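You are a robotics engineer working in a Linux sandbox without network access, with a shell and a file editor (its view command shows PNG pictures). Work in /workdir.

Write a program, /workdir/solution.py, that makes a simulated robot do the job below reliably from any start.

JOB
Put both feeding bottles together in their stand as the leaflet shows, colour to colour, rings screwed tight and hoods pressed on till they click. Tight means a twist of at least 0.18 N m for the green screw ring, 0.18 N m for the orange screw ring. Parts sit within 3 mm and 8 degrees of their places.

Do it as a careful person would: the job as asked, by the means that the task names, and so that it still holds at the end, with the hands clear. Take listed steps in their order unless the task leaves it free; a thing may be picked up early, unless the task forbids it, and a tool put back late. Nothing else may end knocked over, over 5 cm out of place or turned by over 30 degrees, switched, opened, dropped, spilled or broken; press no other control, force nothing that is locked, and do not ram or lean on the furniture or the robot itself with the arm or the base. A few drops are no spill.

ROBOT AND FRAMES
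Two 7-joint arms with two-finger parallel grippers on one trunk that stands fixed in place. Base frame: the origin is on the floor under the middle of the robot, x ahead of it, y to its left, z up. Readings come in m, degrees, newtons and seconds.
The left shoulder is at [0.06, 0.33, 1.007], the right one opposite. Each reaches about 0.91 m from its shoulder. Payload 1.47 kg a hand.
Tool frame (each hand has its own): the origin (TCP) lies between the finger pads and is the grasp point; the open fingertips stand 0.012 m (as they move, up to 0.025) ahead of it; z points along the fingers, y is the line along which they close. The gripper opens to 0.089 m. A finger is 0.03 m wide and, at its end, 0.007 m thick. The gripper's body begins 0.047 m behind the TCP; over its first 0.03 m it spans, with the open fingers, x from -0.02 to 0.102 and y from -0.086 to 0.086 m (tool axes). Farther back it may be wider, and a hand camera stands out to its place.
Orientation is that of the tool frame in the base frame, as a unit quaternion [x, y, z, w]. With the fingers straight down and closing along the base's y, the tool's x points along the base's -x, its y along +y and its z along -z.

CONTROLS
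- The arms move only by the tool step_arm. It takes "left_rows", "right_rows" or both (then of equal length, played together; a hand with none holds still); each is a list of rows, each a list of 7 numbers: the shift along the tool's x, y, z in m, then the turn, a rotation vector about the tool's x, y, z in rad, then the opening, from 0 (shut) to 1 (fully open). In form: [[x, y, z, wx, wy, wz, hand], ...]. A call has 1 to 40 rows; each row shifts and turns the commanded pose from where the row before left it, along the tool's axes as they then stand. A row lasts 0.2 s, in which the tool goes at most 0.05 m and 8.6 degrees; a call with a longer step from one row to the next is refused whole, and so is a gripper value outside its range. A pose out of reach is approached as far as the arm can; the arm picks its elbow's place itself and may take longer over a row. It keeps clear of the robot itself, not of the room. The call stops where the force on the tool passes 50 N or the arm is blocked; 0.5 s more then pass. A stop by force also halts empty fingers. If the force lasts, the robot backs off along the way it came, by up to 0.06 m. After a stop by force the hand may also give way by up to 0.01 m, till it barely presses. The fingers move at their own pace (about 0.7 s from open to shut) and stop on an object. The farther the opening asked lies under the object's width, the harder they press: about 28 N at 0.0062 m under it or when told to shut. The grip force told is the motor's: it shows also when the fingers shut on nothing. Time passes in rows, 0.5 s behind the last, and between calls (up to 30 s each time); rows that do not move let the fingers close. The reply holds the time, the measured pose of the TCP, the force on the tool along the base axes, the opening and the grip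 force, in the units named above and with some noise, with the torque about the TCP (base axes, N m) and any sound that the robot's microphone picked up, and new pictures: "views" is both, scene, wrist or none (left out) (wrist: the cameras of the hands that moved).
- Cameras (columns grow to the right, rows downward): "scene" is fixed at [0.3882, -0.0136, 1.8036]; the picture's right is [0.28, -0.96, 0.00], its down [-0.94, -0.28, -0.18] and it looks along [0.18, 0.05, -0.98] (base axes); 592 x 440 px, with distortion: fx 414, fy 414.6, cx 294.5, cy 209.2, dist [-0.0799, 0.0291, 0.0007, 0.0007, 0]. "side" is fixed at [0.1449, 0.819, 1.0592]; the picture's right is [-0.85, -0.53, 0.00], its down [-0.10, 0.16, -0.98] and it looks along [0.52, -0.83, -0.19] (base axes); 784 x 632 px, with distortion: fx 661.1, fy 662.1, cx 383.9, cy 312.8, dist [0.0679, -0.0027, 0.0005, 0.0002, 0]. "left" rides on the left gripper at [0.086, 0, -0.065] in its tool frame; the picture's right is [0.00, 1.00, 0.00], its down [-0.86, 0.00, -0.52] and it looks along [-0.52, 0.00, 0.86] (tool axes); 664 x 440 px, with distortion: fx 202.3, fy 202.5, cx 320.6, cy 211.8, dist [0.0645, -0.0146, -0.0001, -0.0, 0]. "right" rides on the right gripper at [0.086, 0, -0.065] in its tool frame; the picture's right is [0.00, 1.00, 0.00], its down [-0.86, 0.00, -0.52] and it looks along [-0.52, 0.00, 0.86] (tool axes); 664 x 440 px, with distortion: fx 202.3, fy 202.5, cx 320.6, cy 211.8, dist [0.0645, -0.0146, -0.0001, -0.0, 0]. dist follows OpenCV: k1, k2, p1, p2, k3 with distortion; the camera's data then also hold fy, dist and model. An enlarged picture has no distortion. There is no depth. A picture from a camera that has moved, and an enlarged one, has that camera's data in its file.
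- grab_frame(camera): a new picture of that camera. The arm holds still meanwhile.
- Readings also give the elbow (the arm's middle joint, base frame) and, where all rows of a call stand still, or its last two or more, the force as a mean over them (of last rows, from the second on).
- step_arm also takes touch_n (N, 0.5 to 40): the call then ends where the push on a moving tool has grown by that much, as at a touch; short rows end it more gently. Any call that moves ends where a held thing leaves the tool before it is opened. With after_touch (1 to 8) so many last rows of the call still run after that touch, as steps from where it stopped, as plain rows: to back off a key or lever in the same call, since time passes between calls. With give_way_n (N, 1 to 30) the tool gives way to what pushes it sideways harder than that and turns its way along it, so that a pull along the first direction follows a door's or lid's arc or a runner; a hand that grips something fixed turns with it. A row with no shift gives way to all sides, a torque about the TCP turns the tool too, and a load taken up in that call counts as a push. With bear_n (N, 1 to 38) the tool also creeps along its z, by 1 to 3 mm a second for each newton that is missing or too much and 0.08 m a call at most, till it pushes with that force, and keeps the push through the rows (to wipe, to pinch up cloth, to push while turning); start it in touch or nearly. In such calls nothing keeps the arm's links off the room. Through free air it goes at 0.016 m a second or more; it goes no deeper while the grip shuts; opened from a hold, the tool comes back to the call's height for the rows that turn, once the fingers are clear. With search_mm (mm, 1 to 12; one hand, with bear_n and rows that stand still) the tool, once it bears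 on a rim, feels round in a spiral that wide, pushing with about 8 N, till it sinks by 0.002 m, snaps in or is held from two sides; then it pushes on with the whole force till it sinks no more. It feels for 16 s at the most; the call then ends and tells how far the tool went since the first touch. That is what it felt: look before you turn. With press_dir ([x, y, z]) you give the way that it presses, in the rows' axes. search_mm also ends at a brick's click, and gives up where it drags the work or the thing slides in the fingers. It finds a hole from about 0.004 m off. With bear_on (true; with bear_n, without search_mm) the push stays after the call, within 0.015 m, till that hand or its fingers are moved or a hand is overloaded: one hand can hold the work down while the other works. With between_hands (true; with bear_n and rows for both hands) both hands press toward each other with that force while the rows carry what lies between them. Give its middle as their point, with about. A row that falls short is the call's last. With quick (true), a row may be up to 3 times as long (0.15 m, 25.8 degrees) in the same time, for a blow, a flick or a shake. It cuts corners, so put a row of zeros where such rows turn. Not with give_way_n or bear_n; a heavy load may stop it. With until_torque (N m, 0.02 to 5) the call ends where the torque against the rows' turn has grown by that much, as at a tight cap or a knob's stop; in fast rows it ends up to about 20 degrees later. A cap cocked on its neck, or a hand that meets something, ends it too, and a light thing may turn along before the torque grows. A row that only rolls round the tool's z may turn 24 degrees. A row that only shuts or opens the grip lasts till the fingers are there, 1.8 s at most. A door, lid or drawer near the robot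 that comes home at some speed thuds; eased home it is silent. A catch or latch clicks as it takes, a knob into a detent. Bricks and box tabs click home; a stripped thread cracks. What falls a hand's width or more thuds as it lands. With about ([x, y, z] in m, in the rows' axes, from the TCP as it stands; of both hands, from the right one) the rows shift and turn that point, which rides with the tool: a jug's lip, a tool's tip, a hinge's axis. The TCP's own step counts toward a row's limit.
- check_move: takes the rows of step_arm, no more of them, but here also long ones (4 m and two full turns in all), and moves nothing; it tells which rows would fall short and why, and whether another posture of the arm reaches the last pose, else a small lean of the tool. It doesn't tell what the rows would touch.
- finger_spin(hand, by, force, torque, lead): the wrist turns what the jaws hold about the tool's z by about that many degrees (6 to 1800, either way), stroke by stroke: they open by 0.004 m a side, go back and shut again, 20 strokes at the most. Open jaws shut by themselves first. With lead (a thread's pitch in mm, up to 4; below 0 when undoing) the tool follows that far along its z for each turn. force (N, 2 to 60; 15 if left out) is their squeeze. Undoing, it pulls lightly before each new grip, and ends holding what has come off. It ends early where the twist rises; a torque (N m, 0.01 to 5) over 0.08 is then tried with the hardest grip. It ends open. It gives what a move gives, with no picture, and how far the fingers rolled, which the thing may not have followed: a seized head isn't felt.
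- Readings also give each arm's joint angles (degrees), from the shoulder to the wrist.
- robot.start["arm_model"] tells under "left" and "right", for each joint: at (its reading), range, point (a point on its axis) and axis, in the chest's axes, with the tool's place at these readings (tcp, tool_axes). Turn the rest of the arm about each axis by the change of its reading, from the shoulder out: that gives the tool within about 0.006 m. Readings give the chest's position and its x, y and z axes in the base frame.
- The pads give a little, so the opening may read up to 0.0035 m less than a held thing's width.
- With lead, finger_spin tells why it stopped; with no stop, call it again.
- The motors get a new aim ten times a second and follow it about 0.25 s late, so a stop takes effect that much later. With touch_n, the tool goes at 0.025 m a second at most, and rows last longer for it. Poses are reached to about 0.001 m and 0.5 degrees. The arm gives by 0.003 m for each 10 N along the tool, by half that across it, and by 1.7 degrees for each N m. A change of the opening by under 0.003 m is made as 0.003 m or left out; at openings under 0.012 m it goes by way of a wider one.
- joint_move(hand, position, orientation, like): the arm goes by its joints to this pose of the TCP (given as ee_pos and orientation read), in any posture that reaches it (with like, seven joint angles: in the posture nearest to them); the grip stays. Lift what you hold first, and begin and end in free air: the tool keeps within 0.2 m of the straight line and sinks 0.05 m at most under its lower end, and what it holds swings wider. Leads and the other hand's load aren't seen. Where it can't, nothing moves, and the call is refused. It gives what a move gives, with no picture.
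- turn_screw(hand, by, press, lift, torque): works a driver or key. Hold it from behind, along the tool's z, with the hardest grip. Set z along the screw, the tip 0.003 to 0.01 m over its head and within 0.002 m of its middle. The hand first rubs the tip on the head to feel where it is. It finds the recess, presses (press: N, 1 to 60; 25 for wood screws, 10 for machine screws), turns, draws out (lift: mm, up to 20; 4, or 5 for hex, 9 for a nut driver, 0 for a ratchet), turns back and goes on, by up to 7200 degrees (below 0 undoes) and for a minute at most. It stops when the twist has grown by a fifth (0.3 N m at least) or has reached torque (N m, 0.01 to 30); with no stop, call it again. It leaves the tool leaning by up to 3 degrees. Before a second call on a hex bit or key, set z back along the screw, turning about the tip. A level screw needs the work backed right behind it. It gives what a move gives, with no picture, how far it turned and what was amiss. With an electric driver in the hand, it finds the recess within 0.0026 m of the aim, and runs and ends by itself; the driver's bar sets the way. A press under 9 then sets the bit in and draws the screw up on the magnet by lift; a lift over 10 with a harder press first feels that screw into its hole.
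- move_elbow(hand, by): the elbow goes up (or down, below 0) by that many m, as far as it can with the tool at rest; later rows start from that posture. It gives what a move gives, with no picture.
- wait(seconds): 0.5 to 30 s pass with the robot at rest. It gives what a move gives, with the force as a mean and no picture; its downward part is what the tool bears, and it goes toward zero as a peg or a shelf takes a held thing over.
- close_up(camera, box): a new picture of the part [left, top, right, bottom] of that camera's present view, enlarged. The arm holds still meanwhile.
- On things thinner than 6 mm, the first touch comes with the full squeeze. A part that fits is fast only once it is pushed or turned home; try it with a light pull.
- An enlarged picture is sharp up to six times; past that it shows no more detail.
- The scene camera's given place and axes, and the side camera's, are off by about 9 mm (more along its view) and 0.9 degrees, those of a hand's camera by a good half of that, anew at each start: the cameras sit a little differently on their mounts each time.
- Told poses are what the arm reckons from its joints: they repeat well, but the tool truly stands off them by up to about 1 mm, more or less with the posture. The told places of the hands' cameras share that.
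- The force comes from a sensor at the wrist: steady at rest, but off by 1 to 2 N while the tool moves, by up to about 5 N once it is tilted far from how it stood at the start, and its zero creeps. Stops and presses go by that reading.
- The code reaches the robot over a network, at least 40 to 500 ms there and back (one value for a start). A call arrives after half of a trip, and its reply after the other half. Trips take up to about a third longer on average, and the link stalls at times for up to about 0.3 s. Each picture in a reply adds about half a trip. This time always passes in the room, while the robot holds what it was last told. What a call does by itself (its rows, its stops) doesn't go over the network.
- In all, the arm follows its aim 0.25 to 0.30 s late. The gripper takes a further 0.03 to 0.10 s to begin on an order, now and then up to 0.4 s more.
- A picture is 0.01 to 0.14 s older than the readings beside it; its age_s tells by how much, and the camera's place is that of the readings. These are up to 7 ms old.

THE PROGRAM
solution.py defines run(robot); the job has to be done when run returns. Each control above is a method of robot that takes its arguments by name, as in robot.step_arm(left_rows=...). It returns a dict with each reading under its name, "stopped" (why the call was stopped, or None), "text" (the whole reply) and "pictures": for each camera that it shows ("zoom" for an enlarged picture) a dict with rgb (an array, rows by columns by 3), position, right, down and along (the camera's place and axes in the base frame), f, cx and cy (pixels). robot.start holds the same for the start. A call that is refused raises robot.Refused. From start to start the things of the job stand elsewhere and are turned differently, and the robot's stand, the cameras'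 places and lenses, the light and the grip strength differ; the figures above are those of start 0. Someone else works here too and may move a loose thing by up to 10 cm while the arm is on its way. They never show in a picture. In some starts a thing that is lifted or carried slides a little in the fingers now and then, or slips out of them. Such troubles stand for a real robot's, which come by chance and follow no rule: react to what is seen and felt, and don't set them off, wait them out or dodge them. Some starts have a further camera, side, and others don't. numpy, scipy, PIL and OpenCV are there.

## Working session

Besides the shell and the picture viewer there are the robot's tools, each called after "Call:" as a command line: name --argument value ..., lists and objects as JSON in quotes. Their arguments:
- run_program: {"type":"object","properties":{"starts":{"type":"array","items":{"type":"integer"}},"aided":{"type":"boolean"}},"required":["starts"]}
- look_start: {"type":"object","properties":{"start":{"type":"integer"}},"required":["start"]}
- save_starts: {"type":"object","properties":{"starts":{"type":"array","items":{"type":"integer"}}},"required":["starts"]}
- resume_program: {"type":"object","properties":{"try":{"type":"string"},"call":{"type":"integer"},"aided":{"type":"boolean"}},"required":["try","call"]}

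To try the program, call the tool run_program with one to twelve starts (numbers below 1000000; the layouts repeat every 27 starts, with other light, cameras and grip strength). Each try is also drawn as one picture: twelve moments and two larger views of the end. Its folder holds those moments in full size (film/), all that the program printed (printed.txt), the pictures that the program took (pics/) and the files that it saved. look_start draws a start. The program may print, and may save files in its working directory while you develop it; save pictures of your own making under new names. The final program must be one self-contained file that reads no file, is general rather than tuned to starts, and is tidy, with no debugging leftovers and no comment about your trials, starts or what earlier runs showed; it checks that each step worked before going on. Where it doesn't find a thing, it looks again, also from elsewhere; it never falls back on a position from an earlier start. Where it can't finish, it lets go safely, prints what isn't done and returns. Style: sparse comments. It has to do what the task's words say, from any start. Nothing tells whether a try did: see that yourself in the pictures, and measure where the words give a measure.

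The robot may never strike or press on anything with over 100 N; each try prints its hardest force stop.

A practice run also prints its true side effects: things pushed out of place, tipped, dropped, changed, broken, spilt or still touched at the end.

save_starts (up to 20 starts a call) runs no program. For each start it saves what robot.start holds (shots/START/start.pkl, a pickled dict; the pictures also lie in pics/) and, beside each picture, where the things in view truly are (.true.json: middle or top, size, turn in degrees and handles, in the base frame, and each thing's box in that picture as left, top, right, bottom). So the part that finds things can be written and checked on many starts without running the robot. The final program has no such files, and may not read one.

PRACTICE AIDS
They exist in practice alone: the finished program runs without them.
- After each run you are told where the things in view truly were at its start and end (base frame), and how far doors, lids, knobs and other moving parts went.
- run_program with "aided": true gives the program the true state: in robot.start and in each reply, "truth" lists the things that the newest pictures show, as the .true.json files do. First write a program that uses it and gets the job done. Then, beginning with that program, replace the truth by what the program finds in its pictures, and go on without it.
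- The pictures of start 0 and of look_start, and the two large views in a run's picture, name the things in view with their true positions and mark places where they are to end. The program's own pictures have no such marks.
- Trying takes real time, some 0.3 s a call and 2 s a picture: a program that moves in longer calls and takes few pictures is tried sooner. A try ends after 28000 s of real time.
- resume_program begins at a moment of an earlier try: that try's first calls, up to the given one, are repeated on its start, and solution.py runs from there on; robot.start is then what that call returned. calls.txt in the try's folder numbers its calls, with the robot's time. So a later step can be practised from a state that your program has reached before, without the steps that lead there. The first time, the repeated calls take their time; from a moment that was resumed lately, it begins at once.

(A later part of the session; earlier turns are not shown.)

```bash
cd /workdir && ls && wc -l src/*.py && cat src/10_kin.py
```

```text
exp
pics
runs
shots
solution.py
src
start0
tmp
  206 src/10_kin.py
  153 src/20_shapes.py
  205 src/30_vision.py
   79 src/40_survey.py
  643 total
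"""Assemble two feeding bottles in their stand: bottles, vent tubes, teats, rings, hoods."""
import itertools

import cv2
import numpy as np
from scipy import ndimage
from scipy.spatial import ConvexHull
from scipy.spatial.distance import cdist
from scipy.spatial.transform import Rotation

MM = 1e-3
TABLE = 0.74
HANDS = ("left", "right")
COLOURS = ("green", "orange")
X, Y, UP = np.eye(3)
FULL_OPENING = 0.0888


class Trouble(Exception):
    """A step did not work out."""


# ---------------------------------------------------------------- geometry

def unit(v):
    return v / np.maximum(np.linalg.norm(v, axis=-1, keepdims=True), 1e-12)


def turn(axis, degrees):
    return Rotation.from_rotvec(np.multiply.outer(np.radians(degrees), axis)).as_matrix()


def pose(position=(0, 0, 0), axes=np.eye(3)):
    position, axes = np.asarray(position, float), np.asarray(axes, float)
    T = np.zeros(np.broadcast_shapes(position.shape[:-1], axes.shape[:-2]) + (4, 4))
    T[..., :3, :3], T[..., :3, 3], T[..., 3, 3] = axes, position, 1
    return T


def shifted(T, by):
    return pose(T[..., :3, 3] + by, T[..., :3, :3])


def apply(T, points):
    return points @ np.swapaxes(T[..., :3, :3], -1, -2) + T[..., None, :3, 3]


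def inverse(T):
    return np.linalg.inv(T)


def about(centre, axes):
    return pose(centre - axes @ centre, axes)


def along(position, axis):
    """A pose whose z lies along the given axis."""
    z = unit(np.asarray(axis, float))
    y = unit(np.cross(z, X if abs(z[2]) > 0.9 else -UP))
    return pose(position, np.column_stack([np.cross(y, z), y, z]))


def angle(a, b):
    return np.degrees(np.arccos(np.clip(np.sum(unit(a) * unit(b), -1), -1, 1)))


def tool_axes(heading, lean=0.0):
    """Fingers down, hand camera behind the heading; lean swings the fingertips toward the heading."""
    return turn(UP, heading) @ turn(Y, -np.asarray(lean, float)) @ np.diag([-1.0, 1, -1])


def between(A, B, count):
    """Poses on the straight way from A to B, without A."""
    share = np.arange(1, count + 1)[:, None] / count
    spin = Rotation.from_matrix(A[:3, :3].T @ B[:3, :3]).as_rotvec()
    return pose(A[:3, 3] + share * (B[:3, 3] - A[:3, 3]),
                A[:3, :3] @ Rotation.from_rotvec(share * spin).as_matrix())


# ---------------------------------------------------------------- the robot's body

def fingertip(width):
    """How far the fingertips stand ahead of the TCP at this opening."""
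    return np.sqrt(0.055 ** 2 - (width / 2 - 0.009) ** 2) - 0.030


def lattice(xs, ys, zs, radius):
    return np.array([(x, y, z, radius) for x in xs for y in ys for z in zs])


def hand_spheres(width):
    """Rows of x, y, z, radius in the tool frame."""
    w, tip = width / 2 / MM, fingertip(width) / MM
    swing = np.arcsin((w - 9) / 55)
    knuckle = np.array([35 + 56 * np.sin(swing + 0.56), -91 + 56 * np.cos(swing + 0.56)])
    root, joint = np.array([35, -91]), np.array([w + 11, tip - 46])
    links = [a + s * (b - a) for a, b in ((root, knuckle), (joint, knuckle)) for s in (0.3, 0.6, 0.85)]
    side = np.vstack([
        lattice((-12.8, -6.4, 0, 6.4, 12.8), [w + 3.2], tip - np.array([3.2, 11, 19, 28, 37]), 3.2),
        lattice((-4.5, 4.5), [w + 10], tip - np.array([12, 20, 28, 36]), 3.6),
        lattice((-7, 7), [joint[0]], [joint[1], joint[1] - 9], 8),
        [(0, y, z, 10) for y, z in links]])
    body = np.vstack([
        lattice((-14, 0, 14), (-41, -21, 0, 21, 41), [-58], 12),
        lattice((-11, 11), (-34, 0, 34), [-78], 19),
        lattice((-9, 9), (-27, 0, 27), (-104, -130), 27),
        lattice([-47], (-10, 10), (-90, -107), 13),
        lattice([89], [0], [-73], 22),
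        [(45, 0, -111, 9), (58, 0, -102, 9), (71, 0, -92, 9)]])
    return np.vstack([side, side * (1, -1, 1, 1), body]) * MM


class Arm:
    """Kinematics of one arm, for whole batches of joint angles (radians)."""

    POSTURE = np.array([0, 0.05, 1, 0, 0.15, 0, 0.1])

    def __init__(self, start, hand):
        model = start["arm_model"][hand]
        chest = pose(start["chest position"], np.array(start["chest axes"]).T)
        self.at = np.radians(model["at"])
        self.low, self.high = np.radians(model["range"]).T
        self.points = apply(chest, np.array(model["point"]))
        self.axes = unit(np.array(model["axis"]) @ chest[:3, :3].T)
        axes = Rotation.from_matrix(np.array(model["tool_axes"]).T).as_matrix()
        self.tool = chest @ pose(model["tcp"], axes)
        self.shoulder = self.points[1]
        self.cross = np.cross(np.eye(3), self.axes[:, None])
        shoulder, upper, elbow, wrist, flange = self.points[[1, 2, 3, 4, 6]]
        forearm = self.axes[4] * np.sign(self.axes[4] @ (elbow - wrist))
        links = [(2, shoulder + s * (upper - shoulder), 0.08) for s in (0, 0.35, 0.7)]
        links += [(3, elbow, 0.085)]
        links += [(4, wrist + s * forearm, 0.066) for s in (0.07, 0.14, 0.21, 0.28)]
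        links += [(4, wrist + s * self.axes[5], 0.06) for s in (-0.045, 0, 0.045)]
        links += [(4, wrist + 0.07 * forearm + s * self.axes[5], 0.06) for s in (-0.04, 0.04)]
        links += [(5, flange - s * self.tool[:3, 2], 0.05) for s in (0.015, 0.055, 0.1)]
        self.link = np.array([link[0] for link in links])
        self.centres = np.array([link[1] for link in links])
        self.radii = np.array([link[2] for link in links])

    def frames(self, q):
        d = (q - self.at)[..., None, None]
        R = np.eye(3) + np.sin(d) * self.cross + (1 - np.cos(d)) * (self.cross @ self.cross)
        F = pose(self.points - (R @ self.points[..., None])[..., 0], R)
        for j in range(1, 7):
            F[..., j, :, :] = F[..., j - 1, :, :] @ F[..., j, :, :]
        return F

    def forward(self, q):
        return self.frames(q)[..., 6, :, :] @ self.tool

    def spheres(self, q):
        F = self.frames(q)[..., self.link, :, :]
        return (F[..., :3, :3] @ self.centres[..., None])[..., 0] + F[..., :3, 3]

    def slack(self, q):
        """Degrees left to the nearest joint limit."""
        return np.degrees(np.minimum(q - self.low, self.high - q).min(-1))

    def solve(self, goals, q, rounds=30, posture=True):
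        """Joint angles for each goal, starting from q, and whether they reach it."""
        q = np.array(np.broadcast_to(q, (len(goals), 7)))
        for k in range(rounds + 1):
            F = self.frames(q)
            T = F[:, 6] @ self.tool
            spin = Rotation.from_matrix(goals[:, :3, :3] @ np.swapaxes(T[:, :3, :3], 1, 2)).as_rotvec()
            miss = np.hstack([goals[:, :3, 3] - T[:, :3, 3], 0.25 * spin])
            if k == rounds:
                return q, np.linalg.norm(miss, axis=1) < 0.7 * MM
            axes = (F[..., :3, :3] @ self.axes[..., None])[..., 0]
            points = (F[..., :3, :3] @ self.points[..., None])[..., 0] + F[..., :3, 3]
            Jt = np.concatenate([np.cross(axes, T[:, None, :3, 3] - points), 0.25 * axes], 2)
            J = np.swapaxes(Jt, 1, 2)
            wish = np.zeros_like(q)
            if posture and k < rounds - 6:
                wish = np.clip(q, self.low + 0.5, self.high - 0.5) - q - 0.3 * self.POSTURE * q
            damping = 1e-5 + 0.05 * np.sum(miss ** 2, 1)
            rest = miss[..., None] - J @ wish[..., None]
            step = wish + (Jt @ np.linalg.solve(J @ Jt + damping[:, None, None] * np.eye(6), rest))[..., 0]
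            step /= np.maximum(1, np.abs(step).max(1, keepdims=True) / 0.5)
            q = q + step
            if posture and k < rounds // 2:
                q[:, 6] = (q[:, 6] + np.pi) % (2 * np.pi) - np.pi
            q = np.clip(q, self.low, self.high)

    def postures(self, goals, wrists=(0,)):
        """Elbow-up solutions for the goals, one set for each seed of the forearm's roll."""
        out = goals[:, :3, 3] - 0.2 * goals[:, :3, 2] - self.shoulder
        found = []
        for wrist in wrists:
            q = np.tile(np.radians([0, 15, 0, 100, wrist, 60, 0]), (len(goals), 1))
            q[:, 0] = np.arctan2(out[:, 1], out[:, 0]) * self.axes[0, 2]
            x = self.forward(q)[:, :3, :2]
            roll = np.arctan2(*np.einsum("nij,ni->jn", x, goals[:, :3, 0])[::-1])
            q[:, 6] = roll * (self.axes[6] @ self.tool[:3, 2])
            found.append(self.solve(goals, q))
        return np.concatenate([f[0] for f in found]), np.concatenate([f[1] for f in found])

    def follow(self, q, goals):
        """The joint path along which the arm itself would track the goals (steps, batch, 4, 4)."""
        path, good = [], np.ones(len(q), bool)
        for goal in goals:
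            q, reached = self.solve(goal, q, 4, posture=False)
            good &= reached & (self.slack(q) > 3)
            path.append(q)
        return np.array(path), good
```

```bash
cd /workdir && cat src/20_shapes.py src/30_vision.py
```

```text
# ---------------------------------------------------------------- shapes and things

def sample(image, uv):
    """Bilinear lookup at any array of (column, row) places."""
    flat = uv.reshape(-1, 2).astype(np.float32)
    padded = np.zeros((len(flat) // 256 + 1, 256, 2), np.float32)
    padded.reshape(-1, 2)[:len(flat)] = flat
    found = cv2.remap(image, padded, None, cv2.INTER_LINEAR, borderMode=cv2.BORDER_REPLICATE)
    return found.reshape(-1, *image.shape[2:])[:len(flat)].reshape(uv.shape[:-1] + image.shape[2:])


class Lathe:
    """A solid of revolution about z. The profile's rows are r, z in mm and the paint from there on."""

    CELL, BORDER = 0.5 * MM, 0.03

    def __init__(self, *profile):
        self.paints = np.array([row[2] for row in itertools.accumulate(
            profile, lambda last, row: row if len(row) == 3 else (*row, last[2]))])
        self.starts = np.array([row[:2] for row in profile]) * MM
        self.steps = np.roll(self.starts, -1, 0) - self.starts
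        self.normals = unit(self.steps[:, ::-1] * (1, -1))
        self.radius, self.height = self.starts.max(0)
        self.reach = np.hypot(self.radius, self.height / 2)
        self.real = self.starts[:, 0] + self.steps[:, 0] / 2 > 0
        r, z = np.meshgrid(np.arange(0, self.radius + self.BORDER, self.CELL),
                           np.arange(-self.BORDER, self.height + self.BORDER, self.CELL))
        offset = np.stack([r, z], -1)[..., None, :] - self.starts
        share = np.clip(np.sum(offset * self.steps, -1) / np.sum(self.steps ** 2, -1), 0, 1)
        gaps = np.where(self.real, np.linalg.norm(offset - share[..., None] * self.steps, axis=-1), 1)
        level = (offset[..., 1] < 0) != (offset[..., 1] < self.steps[:, 1])
        behind = np.sum(offset * self.normals, -1) * self.steps[:, 1] < 0
        inside = np.sum(level & behind & self.real, -1) % 2
        self.field = (gaps.min(-1) * (1 - 2 * inside)).astype(np.float32)
        self.nearest = gaps.argmin(-1)
        self.balance = np.sum(inside * r * z) / np.sum(inside * r)

    def cells(self, points):
        return np.stack([np.hypot(points[..., 0], points[..., 1]), points[..., 2] + self.BORDER], -1) / self.CELL

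    def distance(self, points):
        cells = self.cells(points)
        within = np.clip(cells, 0, np.array(self.field.shape[::-1]) - 1)
        return sample(self.field, within) + 0.7 * self.CELL * np.linalg.norm(cells - within, axis=-1)

    def paint(self, points):
        r, z = np.clip(np.rint(self.cells(points)).astype(int), 0, np.array(self.field.shape[::-1]) - 1).T
        return self.paints[self.nearest[z, r]]

    def outline(self, eye):
        """Points on the rims and flanks that show as edges from the eye: place, tangent, outward side, paint."""
        def spun(rz, azimuth):
            r, z, azimuth = np.broadcast_arrays(rz[..., 0], rz[..., 1], azimuth)
            return np.stack([r * np.cos(azimuth), r * np.sin(azimuth), z], -1).reshape(-1, 3)

        found = []
        for i in np.flatnonzero(self.real):
            start, step, normal = self.starts[i], self.steps[i], self.normals[i]
            graze = (start @ normal - normal[1] * eye[2]) / (normal[0] * np.hypot(*eye[:2]) + 1e-12)
            count = int(np.linalg.norm(step) / (2.5 * MM))
            if abs(graze) < 1 and count and normal[0] > 0:
                places = start + step * (np.arange(count)[:, None] + 0.5) / count
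                azimuth = np.arctan2(eye[1], eye[0]) + np.arccos(graze) * np.array([[-1], [1]])
                found.append((spun(places, azimuth), spun(step + 0 * places, azimuth),
                              spun(normal + 0 * places, azimuth), [self.paints[i]] * (2 * count)))
            azimuth = np.arange(0, 2 * np.pi, 2.5 * MM / max(start[0], MM))
            rim, before = spun(start, azimuth), self.normals[i - 1]
            faces = [np.sum(spun(n, azimuth) * (eye - rim), 1) > 0 for n in (before, normal)]
            if before[0] * normal[1] - before[1] * normal[0] > 0.05 and start[0] > 0:
                edge, side = faces[0] != faces[1], before + normal
                paint = np.where(faces[0], self.paints[i - 1], self.paints[i])
            else:
                edge = faces[0] & faces[1] & ({self.paints[i - 1], self.paints[i]} == {"own", "white"})
                side, paint = step * (1 if self.paints[i] == "white" else -1), np.full(len(rim), "own")
            found.append((rim[edge], np.cross(UP, rim)[edge], spun(side, azimuth)[edge], paint[edge]))
        return [np.concatenate(column) for column in zip(*found)]


class Blocks:
    """A union of boxes; the rows are their middles and sizes in mm."""

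    def __init__(self, *rows):
        rows = np.array(rows) * MM
        self.middles, self.halves = rows[:, :3], rows[:, 3:] / 2
        corner = (np.abs(self.middles) + self.halves).max(0)
        self.radius, self.height = np.hypot(*corner[:2]), corner[2]
        self.reach, self.balance = np.hypot(self.radius, self.height / 2), self.height

    def distance(self, points):
        beyond = np.abs(points[..., None, :] - self.middles) - self.halves
        return (np.linalg.norm(np.maximum(beyond, 0), axis=-1) + np.minimum(beyond.max(-1), 0)).min(-1)

    def paint(self, points):
        return np.full(len(points), "white")


SHAPES = {
    "bottle": Lathe((0, 0, "own"), (25.5, 0), (27, 2), (27, 10.5, "white"), (27, 80.5, "own"), (27, 91.5, "white"),
                    (24, 99), (19.5, 103), (19.5, 110), (20.5, 110.1), (20.5, 118), (17.5, 118), (17.5, 3), (0, 3)),
    "vent tube": Lathe((0, 0, "own"), (3.5, 0), (3.5, 44), (16, 54), (16, 59), (20.5, 59), (20.5, 62), (10, 62),
                       (10, 75), (0, 75)),
    "teat": Lathe((14, 0, "own"), (20, 0), (20, 2), (15.5, 2), (15.5, 16.5), (12.5, 23), (5.3, 29), (5.3, 34),
                  (6.3, 37), (3.5, 42), (0, 42), (0, 24), (14, 15)),
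    "screw ring": Lathe((21, 0, "own"), (26, 0), (27.3, 1.5), (27.3, 13), (24, 14), (24, 20), (23, 21),
                        (16.3, 21), (16.3, 18), (21, 18)),
    "hood": Lathe((24.6, 0, "own"), (27.4, 0), (27.4, 29), (22, 44), (17, 50), (0, 50), (0, 48), (16, 48), (24.6, 29)),
    "socket": Lathe((28, 8, "own"), (33.5, 8), (32.2, 34), (28.9, 34)),
    "plate": Blocks((0, 0, 4, 180, 88, 8)),
    "rack": Blocks((0, 0, 2, 132, 72, 4), (0, 0, 67, 120, 50, 4), (-58, 0, 34, 4, 50, 68), (58, 0, 34, 4, 50, 68)),
}


class Thing:
    def __init__(self, kind, colour, T=None):
        self.kind, self.colour, self.shape, self.pose = kind, colour, SHAPES[kind], T

    def __str__(self):
        return f"{self.colour} {self.kind}"

    @property
    def foot(self):
        return self.pose[:3, 3]

    @property
    def axis(self):
        return self.pose[:3, 2]

    @property
    def middle(self):
        return self.foot + self.axis * self.shape.height / 2

    def at(self, T):
        return Thing(self.kind, self.colour, T)

    def distance(self, points):
        return self.shape.distance((points - self.foot) @ self.pose[:3, :3])

    def outline(self, view):
        points, tangents, sides, paints = self.shape.outline((view.eye - self.foot) @ self.pose[:3, :3])
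        axes = self.pose[:3, :3].T
        return apply(self.pose, points), tangents @ axes, sides @ axes, np.where(paints == "own", self.colour, paints)


def gap_to(things, points, within):
    """Distance from the points to the nearest of the things, told only up to `within`."""
    gap = np.array(np.broadcast_to(within, points.shape[:-1]), float)
    for thing in things:
        near = np.sum((points - thing.middle) ** 2, -1) < (thing.shape.reach + within) ** 2
        if near.any():
            gap[near] = np.minimum(gap[near], thing.distance(points[near]))
    return gap


# ---------------------------------------------------------------- seeing

MOUNT = pose((0.0863, 0, -0.065), turn(Y, -31.13) @ turn(UP, 90))
FRAME = np.array([664, 440])


def ramp(value, low, high):
    return np.clip((value - low) / (high - low), 0, 1)


def chroma(image):
    return -np.diff(np.log(image + 8.0), axis=-1)


class View:
    """An enlarged picture, with the camera's pose and the spheres of the robot that stand in its way."""

    def __init__(self, picture, camera, wood=(0, 0), robot=np.zeros((0, 4))):
        self.axes, self.eye, self.robot = camera[:3, :3], camera[:3, 3], robot
        self.f, self.centre = picture["f"], np.array([picture["cx"], picture["cy"]])
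        self.image = cv2.GaussianBlur(picture["rgb"].astype(np.float32), (0, 0), 1)
        red, yellow = np.moveaxis(chroma(self.image) - np.float32(wood), -1, 0)
        warm, lime = (red + yellow) / 2, yellow - red
        light = self.image.max(-1) / np.median(self.image.max(-1))
        blue = ramp(yellow, -0.36, -0.5) * ramp(red, -0.33, -0.47)
        self.paints = {
            "blue": blue,
            "green": ramp(lime, 0.35, 0.55) * ramp(red, -0.15, -0.3) * ramp(yellow, -0.15, 0),
            "orange": ramp(warm, 0.02, 0.22) * ramp(red, -0.02, 0.06) * ramp(lime, -0.45, -0.3) * ramp(light, 0.4, 0.7),
            "tan": ramp(lime, 0.07, 0.15) * ramp(lime, 0.45, 0.35) * ramp(red, 0.14, 0.07),
            "white": ramp(warm, -0.12, -0.2) * ramp(np.abs(lime), 0.25, 0.15) * (1 - blue) * ramp(light, 0.45, 0.65),
            "wood": ramp(np.abs(warm), 0.19, 0.11) * ramp(np.abs(lime), 0.2, 0.12)}

    def project(self, points):
        local = (points - self.eye) @ self.axes
        return self.centre + self.f * local[..., :2] / np.maximum(local[..., 2:], MM)

    def frames(self, points):
        uv = self.project(points)
        return np.all((uv > 3) & (uv < FRAME - 4), -1)

    def shows(self, points, things):
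        """Which points lie in the picture with neither the robot nor the things before them."""
        rays, depth = unit(points - self.eye), np.linalg.norm(points - self.eye, axis=1)
        centres, radii = self.robot[:, :3] - self.eye, self.robot[:, 3] + 1.5 * MM
        ahead = np.minimum(np.maximum(rays @ centres.T, 0), depth[:, None])
        free = self.frames(points) & np.all(np.sum(centres ** 2, 1) - (2 * rays @ centres.T - ahead) * ahead > radii ** 2, 1)
        steps = np.arange(1.5 * MM, min(0.17, depth.min(initial=1)), 2.5 * MM)[:, None]
        for thing in things:
            aside = np.linalg.norm(np.cross(rays, thing.middle - self.eye), axis=1)
            near = free & (aside < thing.shape.reach)
            if near.any():
                free[near] = thing.distance(points[near, None] - steps * rays[near, None]).min(1) > -0.1 * MM
        return free

    def share(self, points, paints):
        """How much each point's pixel looks like its paint; the points' last but one axis runs with the paints."""
        uv, found = self.project(points), np.zeros(points.shape[:-1])
        for paint in np.unique(paints):
            found[..., paints == paint] = sample(self.paints[paint], uv[..., paints == paint, :])
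        return found

    def edges(self, points, normals, paints, span):
        """The offset along each normal to the best edge within the span, a trust in it, and the size of a pixel."""
        pixel = MM / np.linalg.norm(self.project(points + MM * normals) - self.project(points), axis=1)
        half = int(max(2, span / np.median(pixel)))
        offsets = np.arange(-half - 3, half + 4)[:, None] * pixel
        line = points + offsets[..., None] * normals
        colours = sample(self.image, self.project(line))
        slope = np.linalg.norm(colours[3:-1] - colours[1:-3], axis=-1)
        peak = (slope[1:-1] >= slope[:-2]) & (slope[1:-1] > slope[2:])
        trust = peak * (1 - np.exp(-slope[1:-1] / 25))
        if paints is not None:
            share = self.share(line, paints)
            trust *= share[:-6] * (1 - 0.75 * share[6:])
        best, each = np.argmax(trust * (1 - 0.4 * np.linspace(-1, 1, len(trust))[:, None] ** 2), 0), np.arange(len(points))
        before, at, after = (slope[best + k, each] for k in range(3))
        fine = np.clip((before - after) / np.minimum(2 * (before - 2 * at + after), -1e-6), -0.5, 0.5)
        return offsets[best + 3, each] + fine * pixel, trust[best, each], pixel


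def fit(T, pivot, outline, views, spread, axes=np.eye(3), spans=(3, 2, 1, 0.6)):
    """Move the pose T till its outline lies on the pictures' edges.

    `outline(T, view)` gives points, tangents, outward sides and paints. `spread` is how far the pose may
    be off along (mm) and about (degrees) the given axes through the pivot. Returns the pose and the share
    of the outline that the pictures bear out."""
    spread = np.array(spread, float) * np.repeat([MM, np.pi / 180], 3) + 1e-9
    state, moved, support = np.zeros(6), T, 0.0
    for span in np.array(spans) * MM:
        rows = []
        for view in views:
            points, tangents, sides, paints = outline(moved, view)
            if len(points) > 5:
                normals = unit(np.cross(tangents, points - view.eye))
                normals *= np.where(np.sum(normals * sides, 1) < 0, -1, 1)[:, None]
                lever = np.cross(points - pivot - axes @ state[:3], normals)
                rows.append((np.hstack([normals @ axes, lever @ axes]), *view.edges(points, normals, paints, span)))
        if not rows:
            return T, 0.0
        J, offsets, trust, pixel = (np.concatenate(column) for column in zip(*rows))
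        noise, step = 0.4 * pixel + 0.1 * MM, np.zeros(6)
        for width in (1, 0.7, 0.5, 0.35, 0.35):
            weight = trust / (1 + ((offsets - J @ step) / np.maximum(width * span, noise)) ** 2) ** 2 / (2 * noise) ** 2
            step = np.linalg.solve(J.T @ (weight[:, None] * J) + np.diag(spread ** -2),
                                   J.T @ (weight * offsets) - state / spread ** 2)
        state += step
        moved = shifted(about(pivot, Rotation.from_rotvec(axes @ state[3:]).as_matrix()) @ T, axes @ state[:3])
        support = np.mean((np.abs(offsets - J @ step) < 3 * noise) & (trust > 0.03))
    return moved, support


def fit_thing(thing, views, others, spread, **options):
    def outline(T, view):
        moved = thing.at(T)
        found = moved.outline(view)
        seen = view.shows(found[0] + 0.3 * MM * unit(found[2]), [moved, *others])
        return [column[seen] for column in found]

    T, support = fit(thing.pose, thing.middle, outline, views, spread, **options)
    return thing.at(T), support


def finger_outline(width):
    """The straight edges of the fingers that the hand camera sees: points, tangents, outward sides (tool frame)."""
    edges = [((15.32, 3, -2.2), (15.32, 5.5, -2.2), 3), ((15.32, 7.03, -4), (15.32, 7.03, -15), 10),
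             ((11, 0.08, -1.03), (-11, 0.08, -1.03), 14), ((-15.29, 0.08, -7), (-15.29, 0.08, -29), 14),
             ((7.22, 14, -13), (7.22, 14, -23), 8), ((7.22, 11.5, -11.2), (7.22, 13.2, -11.2), 2)]
    lines = [np.linspace(*edge) * MM for edge in edges]
    points, tangents = np.vstack(lines), np.vstack([np.gradient(line, axis=0) for line in lines])
    finger = np.array([points + (0, width / 2, fingertip(width)), tangents, points - (0, 0.004, -0.017)])
    return np.concatenate([finger, finger * (1, -1, 1)], 1)


def calibrate(pictures, widths):
    """The hand camera's true pose on the tool, from pictures of the fingers at these openings."""
    outlines = {View(picture, MOUNT): finger_outline(width) for picture, width in zip(pictures, widths)}
    shifts, score = lattice(*[np.arange(-15, 16) * MM] * 3, 0)[:, None, :3], 0
    for view, outline in outlines.items():
        points, tangents, sides = outline[:, ::2]
        normals = unit(np.cross(tangents, points - view.eye))
        normals *= np.sign(np.sum(normals * sides, 1))[:, None] * MM
        light = cv2.GaussianBlur(np.log(view.image.max(-1) + 10), (0, 0), 1.7)
        inner, outer = (sample(light, view.project(shifts + points + side * normals)) for side in (-1, 1))
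        score += np.clip(outer - inner, -0.5, 0.5).mean(1)

    def outline(T, view):
        points, tangents, sides = outlines[view]
        seen = view.frames(apply(T, points))
        return apply(T, points)[seen], tangents[seen] @ T[:3, :3].T, sides[seen], None

    T, support = fit(pose(shifts[score.argmax(), 0]), MOUNT[:3, 3], outline, list(outlines), (4, 4, 4, 0.35, 0.35, 0.35),
                     spans=(2, 1.5, 1, 0.7, 0.5, 0.5))
    return inverse(T) @ MOUNT, support


def stencil(parts, view, others):
    """Points in space that should show each paint of the parts, and points just beside them that should not."""
    middle = np.mean([part.middle for part in parts], 0)
    reach = max(np.linalg.norm(part.middle - middle) + part.shape.reach for part in parts) + 6 * MM
    across = np.arange(-reach, reach, max(2 * MM, reach / 17))
    targets = apply(along(middle, middle - view.eye), lattice(across, across, [0], 0)[:, :3])
    rays = unit(targets - view.eye)
    points = targets - reach * rays
    closest, least = points.copy(), np.ones(len(rays))
    for _ in range(22):
        gap = np.min([part.distance(points) for part in parts], 0)
        closest[gap < least], least = points[gap < least], np.minimum(gap, least)
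        points += np.where(gap < 0.3 * MM, 0, np.maximum(gap, MM))[:, None] * rays
    keep = (least < 0.3 * MM) | ((least > MM) & (least < 6 * MM))
    keep[keep] = view.shows(closest[keep], others)
    points, inside = closest[keep], least[keep] < 0.3 * MM
    owner, paints = np.argmin([part.distance(points) for part in parts], 0), np.zeros(len(points), "U6")
    for index, part in enumerate(parts):
        own = part.shape.paint((points[owner == index] - part.foot) @ part.pose[:3, :3])
        paints[owner == index] = np.where(own == "own", part.colour, own)
    return points, paints, inside


def match(parts, views, others, shifts=np.zeros((1, 3))):
    """How well the parts, moved by each shift, cover their colours in the pictures: 1 at best, NaN if unseen."""
    rows = []
    for view in views:
        points, paints, inside = stencil(parts, view, others)
        rows.append((view.share(points + shifts[:, None], paints).T, paints, inside))
    share, paints, inside = (np.concatenate(column) for column in zip(*rows))
    if inside.sum() < 25 or inside.all():
        return np.full(len(shifts), np.nan)
    kinds = [inside & (paints == paint) for paint in np.unique(paints[inside])]
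    cover = np.average([share[kind].mean(0) for kind in kinds], 0, [np.sqrt(kind.sum()) for kind in kinds])
    return cover - share[~inside].mean(0)


def search(parts, views, others, pivot, turns, span, axes=np.eye(3)):
    """The best of these turns about the axes' z and of the shifts across it: the score and the motion."""
    steps = np.linspace(-span, span, 9)
    shifts, best = lattice(steps, steps, [0], 0)[:, :3] @ axes.T, (-1.0, np.eye(4))
    for degrees in turns:
        motion = about(pivot, turn(axes[:, 2], degrees))
        scores = np.nan_to_num(match([part.at(motion @ part.pose) for part in parts], views, others, shifts), nan=-1)
        if scores.max() > best[0]:
            best = scores.max(), shifted(motion, shifts[scores.argmax()])
    return best
```

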